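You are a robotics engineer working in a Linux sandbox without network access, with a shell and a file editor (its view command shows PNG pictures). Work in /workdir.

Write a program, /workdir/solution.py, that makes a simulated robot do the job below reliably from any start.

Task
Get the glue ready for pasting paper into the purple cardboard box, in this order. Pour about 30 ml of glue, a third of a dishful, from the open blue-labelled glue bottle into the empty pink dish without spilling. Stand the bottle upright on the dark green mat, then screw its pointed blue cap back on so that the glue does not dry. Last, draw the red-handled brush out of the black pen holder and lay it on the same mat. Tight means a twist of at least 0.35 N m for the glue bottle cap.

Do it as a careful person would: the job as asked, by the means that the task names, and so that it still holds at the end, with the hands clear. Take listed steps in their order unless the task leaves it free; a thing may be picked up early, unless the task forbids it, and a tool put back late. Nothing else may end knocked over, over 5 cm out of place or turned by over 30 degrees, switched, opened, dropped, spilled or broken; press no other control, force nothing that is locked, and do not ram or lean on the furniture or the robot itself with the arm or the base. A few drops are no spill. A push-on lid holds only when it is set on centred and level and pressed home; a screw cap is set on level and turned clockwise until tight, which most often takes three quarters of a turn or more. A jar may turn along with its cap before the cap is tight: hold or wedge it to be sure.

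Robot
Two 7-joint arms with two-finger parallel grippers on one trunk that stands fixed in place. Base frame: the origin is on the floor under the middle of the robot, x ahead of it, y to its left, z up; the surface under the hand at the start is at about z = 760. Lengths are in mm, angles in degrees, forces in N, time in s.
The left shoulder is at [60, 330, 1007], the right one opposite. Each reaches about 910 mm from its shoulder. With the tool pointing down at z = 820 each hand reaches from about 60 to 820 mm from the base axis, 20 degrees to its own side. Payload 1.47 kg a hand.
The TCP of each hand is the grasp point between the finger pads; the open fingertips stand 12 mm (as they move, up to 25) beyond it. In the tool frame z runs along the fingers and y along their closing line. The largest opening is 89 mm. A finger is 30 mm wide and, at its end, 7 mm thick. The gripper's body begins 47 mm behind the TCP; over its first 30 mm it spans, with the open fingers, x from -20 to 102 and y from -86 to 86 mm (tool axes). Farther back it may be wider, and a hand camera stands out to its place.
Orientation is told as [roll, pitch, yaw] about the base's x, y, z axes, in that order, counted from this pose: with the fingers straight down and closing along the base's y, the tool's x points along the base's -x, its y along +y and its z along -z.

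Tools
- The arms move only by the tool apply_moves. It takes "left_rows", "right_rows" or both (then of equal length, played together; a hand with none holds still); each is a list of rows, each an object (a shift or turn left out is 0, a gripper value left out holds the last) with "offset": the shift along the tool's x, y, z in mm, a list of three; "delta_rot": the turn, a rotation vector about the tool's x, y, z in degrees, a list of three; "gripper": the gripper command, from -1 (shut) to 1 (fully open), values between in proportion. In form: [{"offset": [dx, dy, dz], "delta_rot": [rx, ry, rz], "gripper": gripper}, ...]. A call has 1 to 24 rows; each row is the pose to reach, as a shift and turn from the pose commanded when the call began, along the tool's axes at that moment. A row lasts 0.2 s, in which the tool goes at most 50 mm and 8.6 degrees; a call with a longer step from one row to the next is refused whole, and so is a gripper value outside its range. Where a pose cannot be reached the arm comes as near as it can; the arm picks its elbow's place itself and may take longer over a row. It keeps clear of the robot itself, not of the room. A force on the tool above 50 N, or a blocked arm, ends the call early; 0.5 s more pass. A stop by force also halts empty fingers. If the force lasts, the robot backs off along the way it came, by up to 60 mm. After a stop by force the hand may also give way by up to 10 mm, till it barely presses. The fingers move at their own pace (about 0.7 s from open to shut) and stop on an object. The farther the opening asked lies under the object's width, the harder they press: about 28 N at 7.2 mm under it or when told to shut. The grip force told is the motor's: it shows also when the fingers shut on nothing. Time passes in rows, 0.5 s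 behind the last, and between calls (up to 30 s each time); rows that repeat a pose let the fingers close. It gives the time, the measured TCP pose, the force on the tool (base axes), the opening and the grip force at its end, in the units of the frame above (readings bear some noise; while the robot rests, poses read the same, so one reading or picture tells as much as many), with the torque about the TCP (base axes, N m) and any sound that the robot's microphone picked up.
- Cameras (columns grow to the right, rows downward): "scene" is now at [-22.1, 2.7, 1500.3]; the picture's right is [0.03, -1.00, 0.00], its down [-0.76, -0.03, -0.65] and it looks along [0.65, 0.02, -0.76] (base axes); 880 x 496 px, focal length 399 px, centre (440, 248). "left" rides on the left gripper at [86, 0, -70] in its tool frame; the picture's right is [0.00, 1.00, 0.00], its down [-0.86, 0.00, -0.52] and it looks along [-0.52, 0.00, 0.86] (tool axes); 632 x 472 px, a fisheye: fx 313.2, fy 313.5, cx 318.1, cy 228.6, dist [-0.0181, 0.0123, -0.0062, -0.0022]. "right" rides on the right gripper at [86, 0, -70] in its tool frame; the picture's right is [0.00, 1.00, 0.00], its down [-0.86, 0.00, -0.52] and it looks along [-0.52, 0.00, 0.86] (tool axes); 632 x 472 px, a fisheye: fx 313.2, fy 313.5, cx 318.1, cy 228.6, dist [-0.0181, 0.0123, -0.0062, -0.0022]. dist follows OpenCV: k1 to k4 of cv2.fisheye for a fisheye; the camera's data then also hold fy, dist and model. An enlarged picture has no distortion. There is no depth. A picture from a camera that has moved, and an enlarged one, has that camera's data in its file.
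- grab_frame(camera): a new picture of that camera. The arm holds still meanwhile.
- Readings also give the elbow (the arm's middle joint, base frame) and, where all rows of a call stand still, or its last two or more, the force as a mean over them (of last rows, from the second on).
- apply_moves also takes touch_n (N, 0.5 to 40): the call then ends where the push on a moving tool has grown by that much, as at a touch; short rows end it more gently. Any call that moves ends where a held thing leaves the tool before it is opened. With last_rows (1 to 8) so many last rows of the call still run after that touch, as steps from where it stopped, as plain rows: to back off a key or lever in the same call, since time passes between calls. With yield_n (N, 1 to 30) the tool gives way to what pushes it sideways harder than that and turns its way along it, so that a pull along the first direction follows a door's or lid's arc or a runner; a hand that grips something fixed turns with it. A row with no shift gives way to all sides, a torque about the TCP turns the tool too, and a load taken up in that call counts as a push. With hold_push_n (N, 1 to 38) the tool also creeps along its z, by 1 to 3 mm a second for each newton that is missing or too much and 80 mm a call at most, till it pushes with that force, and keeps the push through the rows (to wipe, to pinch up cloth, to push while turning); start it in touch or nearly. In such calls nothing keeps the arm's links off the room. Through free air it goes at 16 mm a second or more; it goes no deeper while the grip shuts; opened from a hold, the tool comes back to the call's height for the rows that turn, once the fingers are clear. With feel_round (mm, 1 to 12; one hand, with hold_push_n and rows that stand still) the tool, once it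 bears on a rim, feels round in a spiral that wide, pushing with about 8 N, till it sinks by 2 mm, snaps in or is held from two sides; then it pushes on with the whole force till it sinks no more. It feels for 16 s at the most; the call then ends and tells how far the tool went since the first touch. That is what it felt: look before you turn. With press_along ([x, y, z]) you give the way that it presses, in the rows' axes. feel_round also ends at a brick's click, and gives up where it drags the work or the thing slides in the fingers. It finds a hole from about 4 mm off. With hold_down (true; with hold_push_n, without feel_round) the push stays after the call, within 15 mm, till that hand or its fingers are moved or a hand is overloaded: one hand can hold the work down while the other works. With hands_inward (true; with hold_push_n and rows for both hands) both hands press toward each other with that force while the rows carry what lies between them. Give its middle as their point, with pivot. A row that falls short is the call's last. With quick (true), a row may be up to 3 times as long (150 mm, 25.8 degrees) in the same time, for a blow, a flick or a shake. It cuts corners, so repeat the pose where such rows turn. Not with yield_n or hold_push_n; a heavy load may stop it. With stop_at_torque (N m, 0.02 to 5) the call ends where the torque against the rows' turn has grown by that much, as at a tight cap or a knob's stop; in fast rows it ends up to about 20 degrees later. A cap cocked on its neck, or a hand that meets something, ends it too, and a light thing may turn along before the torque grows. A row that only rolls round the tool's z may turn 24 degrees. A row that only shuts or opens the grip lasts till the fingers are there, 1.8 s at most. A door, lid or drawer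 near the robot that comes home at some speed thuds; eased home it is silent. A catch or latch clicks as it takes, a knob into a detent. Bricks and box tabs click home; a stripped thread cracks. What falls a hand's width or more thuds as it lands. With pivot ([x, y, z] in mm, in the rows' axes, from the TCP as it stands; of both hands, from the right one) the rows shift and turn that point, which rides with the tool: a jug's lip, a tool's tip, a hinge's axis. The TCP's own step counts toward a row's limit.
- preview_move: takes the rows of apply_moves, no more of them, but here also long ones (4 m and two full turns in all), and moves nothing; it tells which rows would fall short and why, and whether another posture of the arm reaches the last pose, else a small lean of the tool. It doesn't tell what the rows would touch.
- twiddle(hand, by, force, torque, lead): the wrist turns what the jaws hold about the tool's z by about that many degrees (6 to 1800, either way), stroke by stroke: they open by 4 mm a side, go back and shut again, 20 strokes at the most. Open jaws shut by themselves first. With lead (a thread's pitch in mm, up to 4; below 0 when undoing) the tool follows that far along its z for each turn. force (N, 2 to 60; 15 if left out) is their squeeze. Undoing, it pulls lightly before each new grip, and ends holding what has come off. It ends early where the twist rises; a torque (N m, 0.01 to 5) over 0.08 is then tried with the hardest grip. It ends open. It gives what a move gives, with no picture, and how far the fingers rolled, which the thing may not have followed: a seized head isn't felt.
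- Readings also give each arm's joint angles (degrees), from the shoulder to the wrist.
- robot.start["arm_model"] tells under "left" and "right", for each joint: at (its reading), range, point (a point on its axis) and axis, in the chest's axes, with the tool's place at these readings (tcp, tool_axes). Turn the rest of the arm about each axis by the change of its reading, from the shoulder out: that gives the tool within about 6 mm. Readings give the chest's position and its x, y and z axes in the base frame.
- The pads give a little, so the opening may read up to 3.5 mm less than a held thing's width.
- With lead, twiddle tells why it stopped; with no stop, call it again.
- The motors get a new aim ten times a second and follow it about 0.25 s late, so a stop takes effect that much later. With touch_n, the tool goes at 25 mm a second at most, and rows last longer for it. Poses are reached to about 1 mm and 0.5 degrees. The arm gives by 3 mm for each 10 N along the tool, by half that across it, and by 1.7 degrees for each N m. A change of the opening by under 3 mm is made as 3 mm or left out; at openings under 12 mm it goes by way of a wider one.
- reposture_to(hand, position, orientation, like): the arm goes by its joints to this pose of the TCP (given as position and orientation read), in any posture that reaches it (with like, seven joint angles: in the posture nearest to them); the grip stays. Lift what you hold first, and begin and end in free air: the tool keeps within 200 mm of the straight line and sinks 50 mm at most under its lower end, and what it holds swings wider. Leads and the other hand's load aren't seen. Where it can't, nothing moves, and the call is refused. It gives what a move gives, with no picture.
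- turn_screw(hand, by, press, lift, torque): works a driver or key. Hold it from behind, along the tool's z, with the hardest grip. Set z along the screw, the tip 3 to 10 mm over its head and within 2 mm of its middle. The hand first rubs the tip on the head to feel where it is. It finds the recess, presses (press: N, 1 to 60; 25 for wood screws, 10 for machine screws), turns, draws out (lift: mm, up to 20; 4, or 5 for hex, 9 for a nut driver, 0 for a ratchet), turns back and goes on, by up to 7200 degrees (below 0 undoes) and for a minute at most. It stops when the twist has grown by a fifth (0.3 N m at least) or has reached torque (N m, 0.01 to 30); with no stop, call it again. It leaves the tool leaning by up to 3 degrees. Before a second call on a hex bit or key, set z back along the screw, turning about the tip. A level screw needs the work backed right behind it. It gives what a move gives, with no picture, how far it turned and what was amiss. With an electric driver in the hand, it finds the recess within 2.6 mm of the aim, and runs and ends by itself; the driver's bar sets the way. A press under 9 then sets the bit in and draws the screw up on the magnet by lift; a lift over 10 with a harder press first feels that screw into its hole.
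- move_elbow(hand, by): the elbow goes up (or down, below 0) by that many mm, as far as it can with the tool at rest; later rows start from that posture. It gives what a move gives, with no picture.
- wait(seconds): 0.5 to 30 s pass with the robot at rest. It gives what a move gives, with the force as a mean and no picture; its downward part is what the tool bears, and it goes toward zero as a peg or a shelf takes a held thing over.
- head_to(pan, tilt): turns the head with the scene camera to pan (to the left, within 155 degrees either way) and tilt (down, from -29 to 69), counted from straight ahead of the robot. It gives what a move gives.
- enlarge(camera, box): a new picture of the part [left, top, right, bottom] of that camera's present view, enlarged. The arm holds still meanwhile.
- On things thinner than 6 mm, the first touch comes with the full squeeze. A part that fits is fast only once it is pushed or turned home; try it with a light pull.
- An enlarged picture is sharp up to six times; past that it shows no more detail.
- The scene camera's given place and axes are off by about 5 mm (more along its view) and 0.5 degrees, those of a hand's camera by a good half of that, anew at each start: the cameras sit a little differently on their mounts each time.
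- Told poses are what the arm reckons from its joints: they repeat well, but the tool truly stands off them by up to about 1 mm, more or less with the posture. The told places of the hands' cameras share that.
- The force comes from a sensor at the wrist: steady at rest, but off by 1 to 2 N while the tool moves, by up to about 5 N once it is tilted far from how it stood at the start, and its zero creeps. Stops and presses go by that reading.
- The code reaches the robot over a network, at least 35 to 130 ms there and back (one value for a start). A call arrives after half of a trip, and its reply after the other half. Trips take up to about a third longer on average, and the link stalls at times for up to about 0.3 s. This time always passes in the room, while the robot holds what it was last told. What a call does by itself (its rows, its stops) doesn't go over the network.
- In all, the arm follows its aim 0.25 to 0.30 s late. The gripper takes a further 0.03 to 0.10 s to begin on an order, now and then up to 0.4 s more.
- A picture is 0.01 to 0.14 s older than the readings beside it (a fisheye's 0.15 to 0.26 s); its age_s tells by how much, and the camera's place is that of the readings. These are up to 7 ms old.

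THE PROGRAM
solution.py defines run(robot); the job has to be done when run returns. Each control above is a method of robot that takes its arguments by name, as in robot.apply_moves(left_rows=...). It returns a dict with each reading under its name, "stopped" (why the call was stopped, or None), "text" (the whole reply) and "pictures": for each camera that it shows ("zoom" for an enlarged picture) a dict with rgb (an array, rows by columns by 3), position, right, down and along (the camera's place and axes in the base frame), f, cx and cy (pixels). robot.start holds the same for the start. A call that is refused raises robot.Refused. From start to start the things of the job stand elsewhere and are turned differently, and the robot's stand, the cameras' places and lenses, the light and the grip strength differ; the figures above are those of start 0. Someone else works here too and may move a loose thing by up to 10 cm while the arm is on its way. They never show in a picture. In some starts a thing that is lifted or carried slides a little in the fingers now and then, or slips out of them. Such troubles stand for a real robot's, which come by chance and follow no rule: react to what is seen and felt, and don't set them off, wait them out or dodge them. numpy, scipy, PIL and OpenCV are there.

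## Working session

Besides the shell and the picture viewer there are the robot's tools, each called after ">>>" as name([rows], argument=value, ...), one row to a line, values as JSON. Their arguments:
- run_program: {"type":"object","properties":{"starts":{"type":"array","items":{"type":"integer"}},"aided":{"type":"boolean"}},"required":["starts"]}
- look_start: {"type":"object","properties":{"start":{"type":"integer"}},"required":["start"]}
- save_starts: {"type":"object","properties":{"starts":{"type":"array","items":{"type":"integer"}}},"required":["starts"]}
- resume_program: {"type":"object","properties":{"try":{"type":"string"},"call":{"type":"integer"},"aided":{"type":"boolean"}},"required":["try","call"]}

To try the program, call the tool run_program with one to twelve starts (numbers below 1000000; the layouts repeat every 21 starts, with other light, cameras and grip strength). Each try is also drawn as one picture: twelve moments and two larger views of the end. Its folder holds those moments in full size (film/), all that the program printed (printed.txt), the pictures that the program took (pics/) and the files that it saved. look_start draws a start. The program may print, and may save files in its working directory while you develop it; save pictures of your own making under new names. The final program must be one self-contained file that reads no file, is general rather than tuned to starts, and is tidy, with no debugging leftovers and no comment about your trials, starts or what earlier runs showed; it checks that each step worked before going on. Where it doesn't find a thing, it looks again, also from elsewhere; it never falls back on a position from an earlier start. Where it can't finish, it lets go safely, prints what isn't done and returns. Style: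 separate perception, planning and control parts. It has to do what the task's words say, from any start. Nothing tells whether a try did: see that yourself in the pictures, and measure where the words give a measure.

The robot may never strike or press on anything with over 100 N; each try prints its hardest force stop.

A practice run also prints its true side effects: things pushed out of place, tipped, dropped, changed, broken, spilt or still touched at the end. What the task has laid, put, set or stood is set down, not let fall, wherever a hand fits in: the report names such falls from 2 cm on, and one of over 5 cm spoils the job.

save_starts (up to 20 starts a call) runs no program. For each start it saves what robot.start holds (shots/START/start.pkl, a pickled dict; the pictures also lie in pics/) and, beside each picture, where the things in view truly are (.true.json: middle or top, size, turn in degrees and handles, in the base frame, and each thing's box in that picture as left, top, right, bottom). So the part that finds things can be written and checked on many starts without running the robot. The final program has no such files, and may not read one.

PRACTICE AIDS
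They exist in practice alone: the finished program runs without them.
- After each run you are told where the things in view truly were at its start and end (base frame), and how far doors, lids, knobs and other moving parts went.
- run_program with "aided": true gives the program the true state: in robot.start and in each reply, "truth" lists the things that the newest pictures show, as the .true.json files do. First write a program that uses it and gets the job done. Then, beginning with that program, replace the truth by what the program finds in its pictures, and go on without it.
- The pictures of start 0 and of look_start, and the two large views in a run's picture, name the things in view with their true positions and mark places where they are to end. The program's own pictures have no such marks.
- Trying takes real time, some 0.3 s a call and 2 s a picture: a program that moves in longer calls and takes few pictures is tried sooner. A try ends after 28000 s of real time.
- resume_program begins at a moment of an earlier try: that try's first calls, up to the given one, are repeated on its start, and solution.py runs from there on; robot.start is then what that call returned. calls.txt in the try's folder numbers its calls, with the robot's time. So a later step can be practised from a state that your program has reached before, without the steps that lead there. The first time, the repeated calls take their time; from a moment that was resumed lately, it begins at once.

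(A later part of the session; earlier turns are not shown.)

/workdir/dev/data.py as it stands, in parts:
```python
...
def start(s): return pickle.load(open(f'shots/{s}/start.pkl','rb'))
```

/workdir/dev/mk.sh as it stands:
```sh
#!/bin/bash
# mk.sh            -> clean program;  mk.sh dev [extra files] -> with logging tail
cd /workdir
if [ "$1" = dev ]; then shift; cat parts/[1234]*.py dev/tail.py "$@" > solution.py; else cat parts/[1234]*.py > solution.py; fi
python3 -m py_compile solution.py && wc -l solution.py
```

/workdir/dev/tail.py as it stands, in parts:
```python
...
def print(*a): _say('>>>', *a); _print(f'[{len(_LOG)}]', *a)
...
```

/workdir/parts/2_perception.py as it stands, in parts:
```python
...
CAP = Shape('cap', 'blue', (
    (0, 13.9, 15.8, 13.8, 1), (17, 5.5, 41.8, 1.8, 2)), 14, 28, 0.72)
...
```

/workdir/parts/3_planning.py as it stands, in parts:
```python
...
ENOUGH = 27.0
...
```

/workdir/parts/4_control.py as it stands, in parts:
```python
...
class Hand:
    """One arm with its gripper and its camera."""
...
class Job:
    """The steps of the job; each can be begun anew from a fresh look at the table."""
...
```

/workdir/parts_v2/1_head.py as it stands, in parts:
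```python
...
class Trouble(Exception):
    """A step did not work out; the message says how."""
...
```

>>> run_program(starts=[0,7,54,55,56,57,58,59,62,63], aided=true)

```text
start 0: the program ran to its end; ended at 104 s after 79 calls; force stops 0; side effects: none; picture: runs/023_start0/film.png
truly, at the start (base frame, mm): glue bottle middle [530.0, 39.0, 834.0], turned -81.0 degrees; mixing dish middle [304.0, 167.0, 777.0], turned -107.0 degrees; craft mat middle [779.0, 186.0, 764.0], turned -90.0 degrees; glue brush middle [816.0, -207.0, 851.0], turned 0.0 degrees; alcohol bottle cap middle [510.0, -290.0, 863.0], turned -100.0 degrees; glue bottle cap middle [380.0, -130.0, 781.0], turned -90.0 degrees; bow middle [489.0, -112.0, 765.0], turned -95.0 degrees; alcohol bottle middle [510.0, -290.0, 814.0], turned -100.0 degrees; stirring stick middle [490.0, 260.0, 761.0], turned -93.0 degrees; lime paint cap middle [604.0, -177.0, 806.0], turned 140.0 degrees; white paint cap middle [632.0, -179.0, 824.0], turned 130.0 degrees; pen middle [559.0, -214.0, 763.0], turned 164.0 degrees; burnisher middle [555.0, 253.0, 764.0], turned -86.0 degrees; paint bottle middle [604.0, -177.0, 784.0], turned 140.0 degrees; paint bottle middle [632.0, -179.0, 793.0], turned 130.0 degrees; foam strip middle [614.0, 237.0, 761.0], turned 84.0 degrees
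truly, at the end (base frame, mm): glue bottle middle [530.0, 39.0, 834.0], turned -81.0 degrees; mixing dish middle [304.0, 167.0, 777.0], turned -107.0 degrees; craft mat middle [779.0, 186.0, 764.0], turned -90.0 degrees; glue brush middle [748.0, 66.0, 771.0], turned -56.0 degrees; cardboard scrap middle [270.0, -450.0, 762.0], turned -65.0 degrees; alcohol bottle cap middle [510.0, -290.0, 863.0], turned -100.0 degrees; alcohol bottle middle [510.0, -290.0, 814.0], turned -100.0 degrees; lid panel middle [544.0, 550.0, 762.0], turned -90.0 degrees; glue gun cord middle [539.0, -612.0, 765.0]
truly, parts that move: glue gun trigger turns from 0 (shut) to 24 (open) degrees: -0 at the start, -0 to -0 on the way, -0 at the end; hot glue stick slides from 0 (shut) to 49 (open) mm: 0 at the start, 0 to 0 on the way, 0 at the end
[79] All steps are done.

start 7: the program ran to its end; ended at 100 s after 79 calls; force stops 0; side effects: none; picture: runs/023_start7/film.png
truly, at the start (base frame, mm): glue bottle middle [560.0, 40.0, 834.0], turned 33.0 degrees; mixing dish middle [463.0, 258.0, 777.0], turned 64.0 degrees; craft mat middle [829.0, 186.0, 764.0], turned -90.0 degrees; glue brush middle [866.0, -207.0, 851.0], turned 0.0 degrees; alcohol bottle cap middle [560.0, -290.0, 863.0], turned -100.0 degrees; glue bottle cap middle [430.0, -130.0, 781.0], turned -90.0 degrees; alcohol bottle middle [560.0, -290.0, 814.0], turned -100.0 degrees; bow middle [539.0, -112.0, 765.0], turned -95.0 degrees; lime paint cap middle [654.0, -177.0, 806.0], turned 140.0 degrees; white paint cap middle [682.0, -179.0, 824.0], turned 130.0 degrees; pen middle [609.0, -214.0, 763.0], turned 164.0 degrees; paint bottle middle [654.0, -177.0, 784.0], turned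 140.0 degrees; paint bottle middle [682.0, -179.0, 793.0], turned 130.0 degrees; cardboard offcut middle [699.0, -109.0, 761.0], turned -90.0 degrees; plastic palette middle [702.0, -227.0, 761.0], turned -90.0 degrees; rolled paper middle [722.0, -110.0, 781.0], its own corners [[806.0, -68.0, 793.0], [805.0, -123.0, 790.0], [645.0, -163.0, 787.0], [651.0, -124.0, 801.0]], 26% lying open
truly, at the end (base frame, mm): glue bottle middle [560.0, 40.0, 834.0], turned 33.0 degrees; mixing dish middle [463.0, 258.0, 777.0], turned 64.0 degrees; craft mat middle [829.0, 186.0, 764.0], turned -90.0 degrees; glue brush middle [781.0, 55.0, 773.0], turned 27.0 degrees; cardboard scrap middle [320.0, -450.0, 762.0], turned -65.0 degrees; alcohol bottle cap middle [560.0, -290.0, 863.0], turned -100.0 degrees
truly, parts that move: glue gun trigger turns from 0 (shut) to 24 (open) degrees: -0 at the start, -0 to -0 on the way, -0 at the end; hot glue stick slides from 0 (shut) to 49 (open) mm: 0 at the start, 0 to 0 on the way, 0 at the end
[79] All steps are done.

start 54: the program ran to its end; ended at 102 s after 79 calls; force stops 0; side effects: none; picture: runs/023_start54/film.png
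truly, at the start (base frame, mm): glue bottle middle [526.0, 16.0, 834.0], turned -123.0 degrees; mixing dish middle [369.0, 24.0, 777.0], turned 144.0 degrees; craft mat middle [829.0, 87.0, 764.0], turned -90.0 degrees; glue brush middle [866.0, -306.0, 851.0], turned 0.0 degrees; glue bottle cap middle [430.0, -230.0, 781.0], turned -90.0 degrees; stirring stick middle [540.0, 160.0, 761.0], turned -93.0 degrees; bow middle [539.0, -212.0, 765.0], turned -95.0 degrees; alcohol bottle cap middle [560.0, -390.0, 863.0], turned -100.0 degrees; burnisher middle [605.0, 153.0, 764.0], turned -86.0 degrees; alcohol bottle middle [560.0, -390.0, 814.0], turned -100.0 degrees; lime paint cap middle [654.0, -277.0, 806.0], turned 140.0 degrees; white paint cap middle [682.0, -279.0, 824.0], turned 130.0 degrees; foam strip middle [664.0, 137.0, 761.0], turned 84.0 degrees; pen middle [609.0, -314.0, 763.0], turned 164.0 degrees
truly, at the end (base frame, mm): glue bottle middle [526.0, 16.0, 834.0], turned -123.0 degrees; mixing dish middle [369.0, 24.0, 777.0], turned 144.0 degrees; craft mat middle [829.0, 87.0, 764.0], turned -90.0 degrees; glue brush middle [794.0, -54.0, 773.0], turned 26.0 degrees; cardboard scrap middle [320.0, -550.0, 762.0], turned -65.0 degrees; alcohol bottle cap middle [560.0, -390.0, 863.0], turned -100.0 degrees; alcohol bottle middle [560.0, -390.0, 814.0], turned -100.0 degrees; glue bottle cap middle [430.0, -230.0, 781.0], turned -90.0 degrees
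truly, parts that move: glue gun trigger turns from 0 (shut) to 24 (open) degrees: -0 at the start, -0 to -0 on the way, -0 at the end
[79] All steps are done.

start 55: the program ran to its end; ended at 108 s after 79 calls; force stops 0; side effects: none; picture: runs/023_start55/film.png
truly, at the start (base frame, mm): glue bottle middle [587.0, 4.0, 834.0], turned 155.0 degrees; mixing dish middle [327.0, -116.0, 777.0], turned -169.0 degrees; craft mat middle [829.0, 136.0, 764.0], turned -90.0 degrees; glue brush middle [866.0, -257.0, 851.0], turned 0.0 degrees; alcohol bottle cap middle [560.0, -340.0, 863.0], turned -100.0 degrees; glue bottle cap middle [430.0, -180.0, 781.0], turned -90.0 degrees; stirring stick middle [540.0, 210.0, 761.0], turned -93.0 degrees; alcohol bottle middle [560.0, -340.0, 814.0], turned -100.0 degrees; bow middle [539.0, -162.0, 765.0], turned -95.0 degrees; burnisher middle [605.0, 203.0, 764.0], turned -86.0 degrees; lime paint cap middle [654.0, -227.0, 806.0], turned 140.0 degrees; white paint cap middle [682.0, -229.0, 824.0], turned 130.0 degrees; pen middle [609.0, -264.0, 763.0], turned 164.0 degrees; paint bottle middle [654.0, -227.0, 784.0], turned 140.0 degrees; foam strip middle [664.0, 187.0, 761.0], turned 84.0 degrees; paint bottle middle [682.0, -229.0, 793.0], turned 130.0 degrees
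truly, at the end (base frame, mm): glue bottle middle [587.0, 4.0, 834.0], turned 155.0 degrees; mixing dish middle [327.0, -116.0, 777.0], turned -169.0 degrees; craft mat middle [829.0, 136.0, 764.0], turned -90.0 degrees; glue brush middle [792.0, 24.0, 771.0], turned -54.0 degrees; cardboard scrap middle [320.0, -500.0, 762.0], turned -65.0 degrees; alcohol bottle cap middle [560.0, -340.0, 863.0], turned -100.0 degrees; alcohol bottle middle [560.0, -340.0, 814.0], turned -100.0 degrees
truly, parts that move: glue gun trigger turns from 0 (shut) to 24 (open) degrees: -0 at the start, -0 to -0 on the way, -0 at the end; hot glue stick slides from 0 (shut) to 49 (open) mm: 0 at the start, 0 to 0 on the way, 0 at the end
[79] All steps are done.

start 56: the program ran to its end; ended at 102 s after 79 calls; force stops 0; side effects: none; picture: runs/023_start56/film.png
truly, at the start (base frame, mm): glue bottle middle [287.0, -83.0, 834.0], turned 6.0 degrees; mixing dish middle [321.0, 267.0, 777.0], turned 13.0 degrees; craft mat middle [779.0, 136.0, 764.0], turned -90.0 degrees; glue brush middle [816.0, -257.0, 851.0], turned 0.0 degrees; alcohol bottle cap middle [510.0, -340.0, 863.0], turned -100.0 degrees; stirring stick middle [490.0, 210.0, 761.0], turned -93.0 degrees; burnisher middle [555.0, 203.0, 764.0], turned -86.0 degrees; glue bottle cap middle [380.0, -180.0, 781.0], turned -90.0 degrees; alcohol bottle middle [510.0, -340.0, 814.0], turned -100.0 degrees; foam strip middle [614.0, 187.0, 761.0], turned 84.0 degrees; bow middle [489.0, -162.0, 765.0], turned -95.0 degrees; lime paint cap middle [604.0, -227.0, 806.0], turned 140.0 degrees; white paint cap middle [632.0, -229.0, 824.0], turned 130.0 degrees; pen middle [559.0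, -264.0, 763.0], turned 164.0 degrees; paint bottle middle [604.0, -227.0, 784.0], turned 140.0 degrees; paint bottle middle [632.0, -229.0, 793.0], turned 130.0 degrees
truly, at the end (base frame, mm): glue bottle middle [287.0, -83.0, 834.0], turned 6.0 degrees; mixing dish middle [321.0, 267.0, 777.0], turned 13.0 degrees; craft mat middle [779.0, 136.0, 764.0], turned -90.0 degrees; glue brush middle [743.0, 21.0, 771.0], turned -55.0 degrees; alcohol bottle cap middle [510.0, -340.0, 863.0], turned -100.0 degrees; cardboard scrap middle [270.0, -500.0, 762.0], turned -65.0 degrees; alcohol bottle middle [510.0, -340.0, 814.0], turned -100.0 degrees; lid panel middle [544.0, 500.0, 762.0], turned -90.0 degrees
truly, parts that move: glue gun trigger turns from 0 (shut) to 24 (open) degrees: -0 at the start, -0 to -0 on the way, -0 at the end; hot glue stick slides from 0 (shut) to 49 (open) mm: 0 at the start, 0 to 0 on the way, 0 at the end
[79] All steps are done.

start 57: the program ran to its end; ended at 111 s after 79 calls; force stops 0; side effects: none; picture: runs/023_start57/film.png
truly, at the start (base frame, mm): glue bottle middle [398.0, -35.0, 834.0], turned 103.0 degrees; mixing dish middle [358.0, 275.0, 777.0], turned 55.0 degrees; craft mat middle [779.0, 136.0, 764.0], turned -90.0 degrees; glue brush middle [816.0, -257.0, 851.0], turned 0.0 degrees; alcohol bottle cap middle [510.0, -340.0, 863.0], turned -100.0 degrees; glue bottle cap middle [380.0, -180.0, 781.0], turned -90.0 degrees; bow middle [489.0, -162.0, 765.0], turned -95.0 degrees; lime paint cap middle [604.0, -227.0, 806.0], turned 140.0 degrees; alcohol bottle middle [510.0, -340.0, 814.0], turned -100.0 degrees; white paint cap middle [632.0, -229.0, 824.0],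 turned 130.0 degrees; paint bottle middle [604.0, -227.0, 784.0], turned 140.0 degrees; pen middle [559.0, -264.0, 763.0], turned 164.0 degrees; paint bottle middle [632.0, -229.0, 793.0], turned 130.0 degrees; cardboard offcut middle [649.0, -159.0, 761.0], turned -90.0 degrees; rolled paper middle [672.0, -160.0, 781.0], its own corners [[756.0, -118.0, 793.0], [755.0, -173.0, 790.0], [595.0, -213.0, 787.0], [601.0, -174.0, 801.0]], 26% lying open; stirring stick middle [490.0, 210.0, 761.0], turned -93.0 degrees
truly, at the end (base frame, mm): glue bottle middle [398.0, -35.0, 834.0], turned 103.0 degrees; mixing dish middle [358.0, 275.0, 777.0], turned 55.0 degrees; craft mat middle [779.0, 136.0, 764.0], turned -90.0 degrees; glue brush middle [743.0, 34.0, 771.0], turned -56.0 degrees; alcohol bottle cap middle [510.0, -340.0, 863.0], turned -100.0 degrees; cardboard scrap middle [270.0, -500.0, 762.0], turned -65.0 degrees; alcohol bottle middle [510.0, -340.0, 814.0], turned -100.0 degrees; lid panel middle [544.0, 500.0, 762.0], turned -90.0 degrees
truly, parts that move: glue gun trigger turns from 0 (shut) to 24 (open) degrees: -0 at the start, -0 to -0 on the way, -0 at the end; hot glue stick slides from 0 (shut) to 49 (open) mm: 0 at the start, 0 to 0 on the way, 0 at the end
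[79] All steps are done.

start 58: the program ran to its end; ended at 103 s after 79 calls; force stops 0; side effects: none; picture: runs/023_start58/film.png
truly, at the start (base frame, mm): glue bottle middle [410.0, 9.0, 834.0], turned 8.0 degrees; mixing dish middle [370.0, 146.0, 777.0], turned -109.0 degrees; craft mat middle [829.0, 187.0, 764.0], turned -90.0 degrees; glue brush middle [866.0, -206.0, 851.0], turned 0.0 degrees; alcohol bottle cap middle [560.0, -290.0, 863.0], turned -100.0 degrees; glue bottle cap middle [430.0, -130.0, 781.0], turned -90.0 degrees; alcohol bottle middle [560.0, -290.0, 814.0], turned -100.0 degrees; bow middle [539.0, -112.0, 765.0], turned -95.0 degrees; stirring stick middle [540.0, 260.0, 761.0], turned -93.0 degrees; lime paint cap middle [654.0, -177.0, 806.0], turned 140.0 degrees; pen middle [609.0, -214.0, 763.0], turned 164.0 degrees; burnisher middle [605.0, 253.0, 764.0], turned -86.0 degrees; white paint cap middle [682.0, -179.0, 824.0], turned 130.0 degrees; paint bottle middle [654.0, -177.0, 784.0], turned 140.0 degrees; cardboard scrap middle [320.0, -450.0, 762.0], turned -65.0 degrees
truly, at the end (base frame, mm): glue bottle middle [410.0, 9.0, 834.0], turned 8.0 degrees; mixing dish middle [370.0, 146.0, 777.0], turned -109.0 degrees; craft mat middle [829.0, 187.0, 764.0], turned -90.0 degrees; glue brush middle [812.0, 47.0, 773.0], turned 25.0 degrees; cardboard scrap middle [320.0, -450.0, 762.0], turned -65.0 degrees; alcohol bottle cap middle [560.0, -290.0, 863.0], turned -100.0 degrees; alcohol bottle middle [560.0, -290.0, 814.0], turned -100.0 degrees
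truly, parts that move: glue gun trigger turns from 0 (shut) to 24 (open) degrees: -0 at the start, -0 to -0 on the way, -0 at the end; hot glue stick slides from 0 (shut) to 49 (open) mm: 0 at the start, 0 to 0 on the way, 0 at the end
[79] All steps are done.

start 59: the program ran to its end; ended at 105 s after 79 calls; force stops 0; side effects: none; picture: runs/023_start59/film.png
truly, at the start (base frame, mm): glue bottle middle [311.0, -28.0, 834.0], turned 86.0 degrees; mixing dish middle [422.0, 147.0, 777.0], turned 43.0 degrees; craft mat middle [779.0, 186.0, 764.0], turned -90.0 degrees; glue brush middle [816.0, -207.0, 851.0], turned 0.0 degrees; alcohol bottle cap middle [510.0, -290.0, 863.0], turned -100.0 degrees; glue bottle cap middle [380.0, -130.0, 781.0], turned -90.0 degrees; stirring stick middle [490.0, 260.0, 761.0], turned -93.0 degrees; alcohol bottle middle [510.0, -290.0, 814.0], turned -100.0 degrees; burnisher middle [555.0, 253.0, 764.0], turned -86.0 degrees; bow middle [489.0, -112.0, 765.0], turned -95.0 degrees; lime paint cap middle [604.0, -177.0, 806.0], turned 140.0 degrees; foam strip middle [614.0, 237.0, 761.0], turned 84.0 degrees; white paint cap middle [632.0, -179.0, 824.0], turned 130.0 degrees; pen middle [559.0, -214.0, 763.0], turned 164.0 degrees; paint bottle middle [604.0, -177.0, 784.0], turned 140.0 degrees
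truly, at the end (base frame, mm): glue bottle middle [311.0, -28.0, 834.0], turned 86.0 degrees; mixing dish middle [422.0, 147.0, 777.0], turned 43.0 degrees; craft mat middle [779.0, 186.0, 764.0], turned -90.0 degrees; glue brush middle [754.0, 45.0, 771.0], turned -65.0 degrees; cardboard scrap middle [270.0, -450.0, 762.0], turned -65.0 degrees; alcohol bottle cap middle [510.0, -290.0, 863.0], turned -100.0 degrees; alcohol bottle middle [510.0, -290.0, 814.0], turned -100.0 degrees; lid panel middle [544.0, 550.0, 762.0], turned -90.0 degrees; glue gun cord middle [539.0, -612.0, 765.0]
truly, parts that move: glue gun trigger turns from 0 (shut) to 24 (open) degrees: -0 at the start, -0 to -0 on the way, -0 at the end
[79] All steps are done.

start 62: the program ran to its end; ended at 106 s after 79 calls; force stops 0; side effects: none; picture: runs/023_start62/film.png
truly, at the start (base frame, mm): glue bottle middle [433.0, 61.0, 834.0], turned 174.0 degrees; mixing dish middle [329.0, 22.0, 777.0], turned -59.0 degrees; craft mat middle [779.0, 136.0, 764.0], turned -90.0 degrees; glue brush middle [816.0, -257.0, 851.0], turned 0.0 degrees; alcohol bottle cap middle [510.0, -340.0, 863.0], turned -100.0 degrees; glue bottle cap middle [380.0, -180.0, 781.0], turned -90.0 degrees; alcohol bottle middle [510.0, -340.0, 814.0], turned -100.0 degrees; bow middle [489.0, -162.0, 765.0], turned -95.0 degrees; lime paint cap middle [604.0, -227.0, 806.0], turned 140.0 degrees; white paint cap middle [632.0, -229.0, 824.0], turned 130.0 degrees; pen middle [559.0, -264.0, 763.0], turned 164.0 degrees; paint bottle middle [604.0, -227.0, 784.0], turned 140.0 degrees; paint bottle middle [632.0, -229.0, 793.0], turned 130.0 degrees; stirring stick middle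 [490.0, 210.0, 761.0], turned -93.0 degrees; burnisher middle [555.0, 203.0, 764.0], turned -86.0 degrees; cardboard offcut middle [649.0, -159.0, 761.0], turned -90.0 degrees
truly, at the end (base frame, mm): glue bottle middle [433.0, 61.0, 834.0], turned 174.0 degrees; mixing dish middle [329.0, 22.0, 777.0], turned -59.0 degrees; craft mat middle [779.0, 136.0, 764.0], turned -90.0 degrees; glue brush middle [750.0, 29.0, 771.0], turned -55.0 degrees; alcohol bottle cap middle [510.0, -340.0, 863.0], turned -100.0 degrees; cardboard scrap middle [270.0, -500.0, 762.0], turned -65.0 degrees; alcohol bottle middle [510.0, -340.0, 814.0], turned -100.0 degrees; lid panel middle [544.0, 500.0, 762.0], turned -90.0 degrees
truly, parts that move: glue gun trigger turns from 0 (shut) to 24 (open) degrees: -0 at the start, -0 to -0 on the way, -0 at the end; hot glue stick slides from 0 (shut) to 49 (open) mm: 0 at the start, 0 to 0 on the way, 0 at the end
[79] All steps are done.

start 63: the program ran to its end; ended at 104 s after 79 calls; force stops 0; side effects: none; picture: runs/023_start63/film.png
truly, at the start (base frame, mm): glue bottle middle [530.0, 39.0, 834.0], turned -81.0 degrees; mixing dish middle [304.0, 167.0, 777.0], turned -107.0 degrees; craft mat middle [779.0, 186.0, 764.0], turned -90.0 degrees; glue brush middle [816.0, -207.0, 851.0], turned 0.0 degrees; alcohol bottle cap middle [510.0, -290.0, 863.0], turned -100.0 degrees; alcohol bottle middle [510.0, -290.0, 814.0], turned -100.0 degrees; glue bottle cap middle [380.0, -130.0, 781.0], turned -90.0 degrees; bow middle [489.0, -112.0, 765.0], turned -95.0 degrees; lime paint cap middle [604.0, -177.0, 806.0], turned 140.0 degrees; stirring stick middle [490.0, 260.0, 761.0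], turned -93.0 degrees; white paint cap middle [632.0, -179.0, 824.0], turned 130.0 degrees; pen middle [559.0, -214.0, 763.0], turned 164.0 degrees; paint bottle middle [604.0, -177.0, 784.0], turned 140.0 degrees; burnisher middle [555.0, 253.0, 764.0], turned -86.0 degrees; paint bottle middle [632.0, -179.0, 793.0], turned 130.0 degrees; foam strip middle [614.0, 237.0, 761.0], turned 84.0 degrees
truly, at the end (base frame, mm): glue bottle middle [530.0, 39.0, 834.0], turned -81.0 degrees; mixing dish middle [304.0, 167.0, 777.0], turned -107.0 degrees; craft mat middle [779.0, 186.0, 764.0], turned -90.0 degrees; glue brush middle [747.0, 68.0, 771.0], turned -55.0 degrees; cardboard scrap middle [270.0, -450.0, 762.0], turned -65.0 degrees; alcohol bottle cap middle [510.0, -290.0, 863.0], turned -100.0 degrees; alcohol bottle middle [510.0, -290.0, 814.0], turned -100.0 degrees; lid panel middle [544.0, 550.0, 762.0], turned -90.0 degrees; glue gun cord middle [539.0, -612.0, 765.0]
truly, parts that move: glue gun trigger turns from 0 (shut) to 24 (open) degrees: -0 at the start, -0 to -0 on the way, -0 at the end; hot glue stick slides from 0 (shut) to 49 (open) mm: 0 at the start, 0 to 0 on the way, 0 at the end
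[79] All steps are done.
```

```bash
cd /workdir && cat > dev/faults.py <<'EOF'

_KEYS={54:(360.4, -154.6, 1101.6),55:(413.1, -207.1, 1075.8),56:(410.6, -212.7, 1097.8),57:(427.8, -176.4, 1053.7),58:(353.3, -169.0, 1110.7),59:(340.7, -193.0, 1143.2),
60:(380.8, -262.7, 1058.7),61:(393.2, -244.4, 1052.7),62:(415.5, -202.0, 1091.3),63:(419.6, -195.1, 1040.3),64:(366.2, -138.7, 1102.8),65:(382.8, -259.7, 1065.8)}
_FAULTS={54:['spot','tighten'],55:['steady',('brush',3)],56:['fake dish','fake glue bottle','fake cap'],57:[('cap',5),('brush',5)],58:[('cap',11),('brush',7)],59:[('cap',17)],
60:[('cap',2),('brush',11)],61:[('cap',8),('brush',15)],62:[('cap',14),('brush',20)],63:[('glue bottle',7)],64:['seat',('glue bottle',12)],65:[('cap',21)]}
_F=[];_HELD=[None,0]
def _once(k):
    if k in _F: _F.remove(k);print('FAULT',k);return True
_shut=Hand.shut_on
def _sh(s,n,w): _shut(s,n,w);_HELD[:]=[n,0]
Hand.shut_on=_sh
_play=Hand.play
def _pl(s,rows,**o):
    if 'offset' in rows[0] and not o:
        for f in _F:
            if f[0]==_HELD[0] and _HELD[1]+len(rows)>f[1]:
                i=max(0,f[1]-_HELD[1]-2);_once(f);rows=[dict(r) for r in rows[:i+3]];rows[i]['gripper']=(s.opening+9)/44.4-1
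                _play(s,rows);_play(s,[{'gripper':-1.0}]);return 'the held thing left the tool'
        _HELD[1]+=len(rows)
    elif 'gripper' in rows[0]: _HELD[0]=None
    return _play(s,rows,**o)
Hand.play=_pl
_loc=Job.locate
def _lo(s,c,v,shape):
    r=_loc(s,c,v,shape)
    if r and (shape is not CAP or s.poured>=ENOUGH and s.head.offset.any()) and _once('fake '+shape.name): s.scene.feet[shape.name]=s.scene.feet[shape.name]+[50,70,0]
    return r
Job.locate=_lo
_fmc=find_mat_corner
def find_mat_corner(v,m): return _fmc(v,m)+(np.array([10,-50,0]) if _once('spot') else 0)
_st=Job.steady_bottle
def _s(s,*a):
    _st(s,*a)
    if _once('steady'): raise Trouble('test')
Job.steady_bottle=_s
_ti=Job.tighten
def _t(s,*a):
    if _once('tighten'): raise Trouble('test')
    _ti(s,*a)
Job.tighten=_t
_fn=Job.find_neck
_NK=[0]
def _f(s,h):
    r=_fn(s,h);_NK[0]+=1
    return r+[5,-4,0] if _NK[0]==4 and _once('seat') else r
Job.find_neck=_f
_run2=run
def run(robot):
    p=np.array(robot.start['right_position']);_F[:]=_FAULTS[min(_KEYS,key=lambda k:np.linalg.norm(p-_KEYS[k]))];_run2(robot)
EOF
dev/mk.sh dev dev/faults.py
```

```text
1802 solution.py
```

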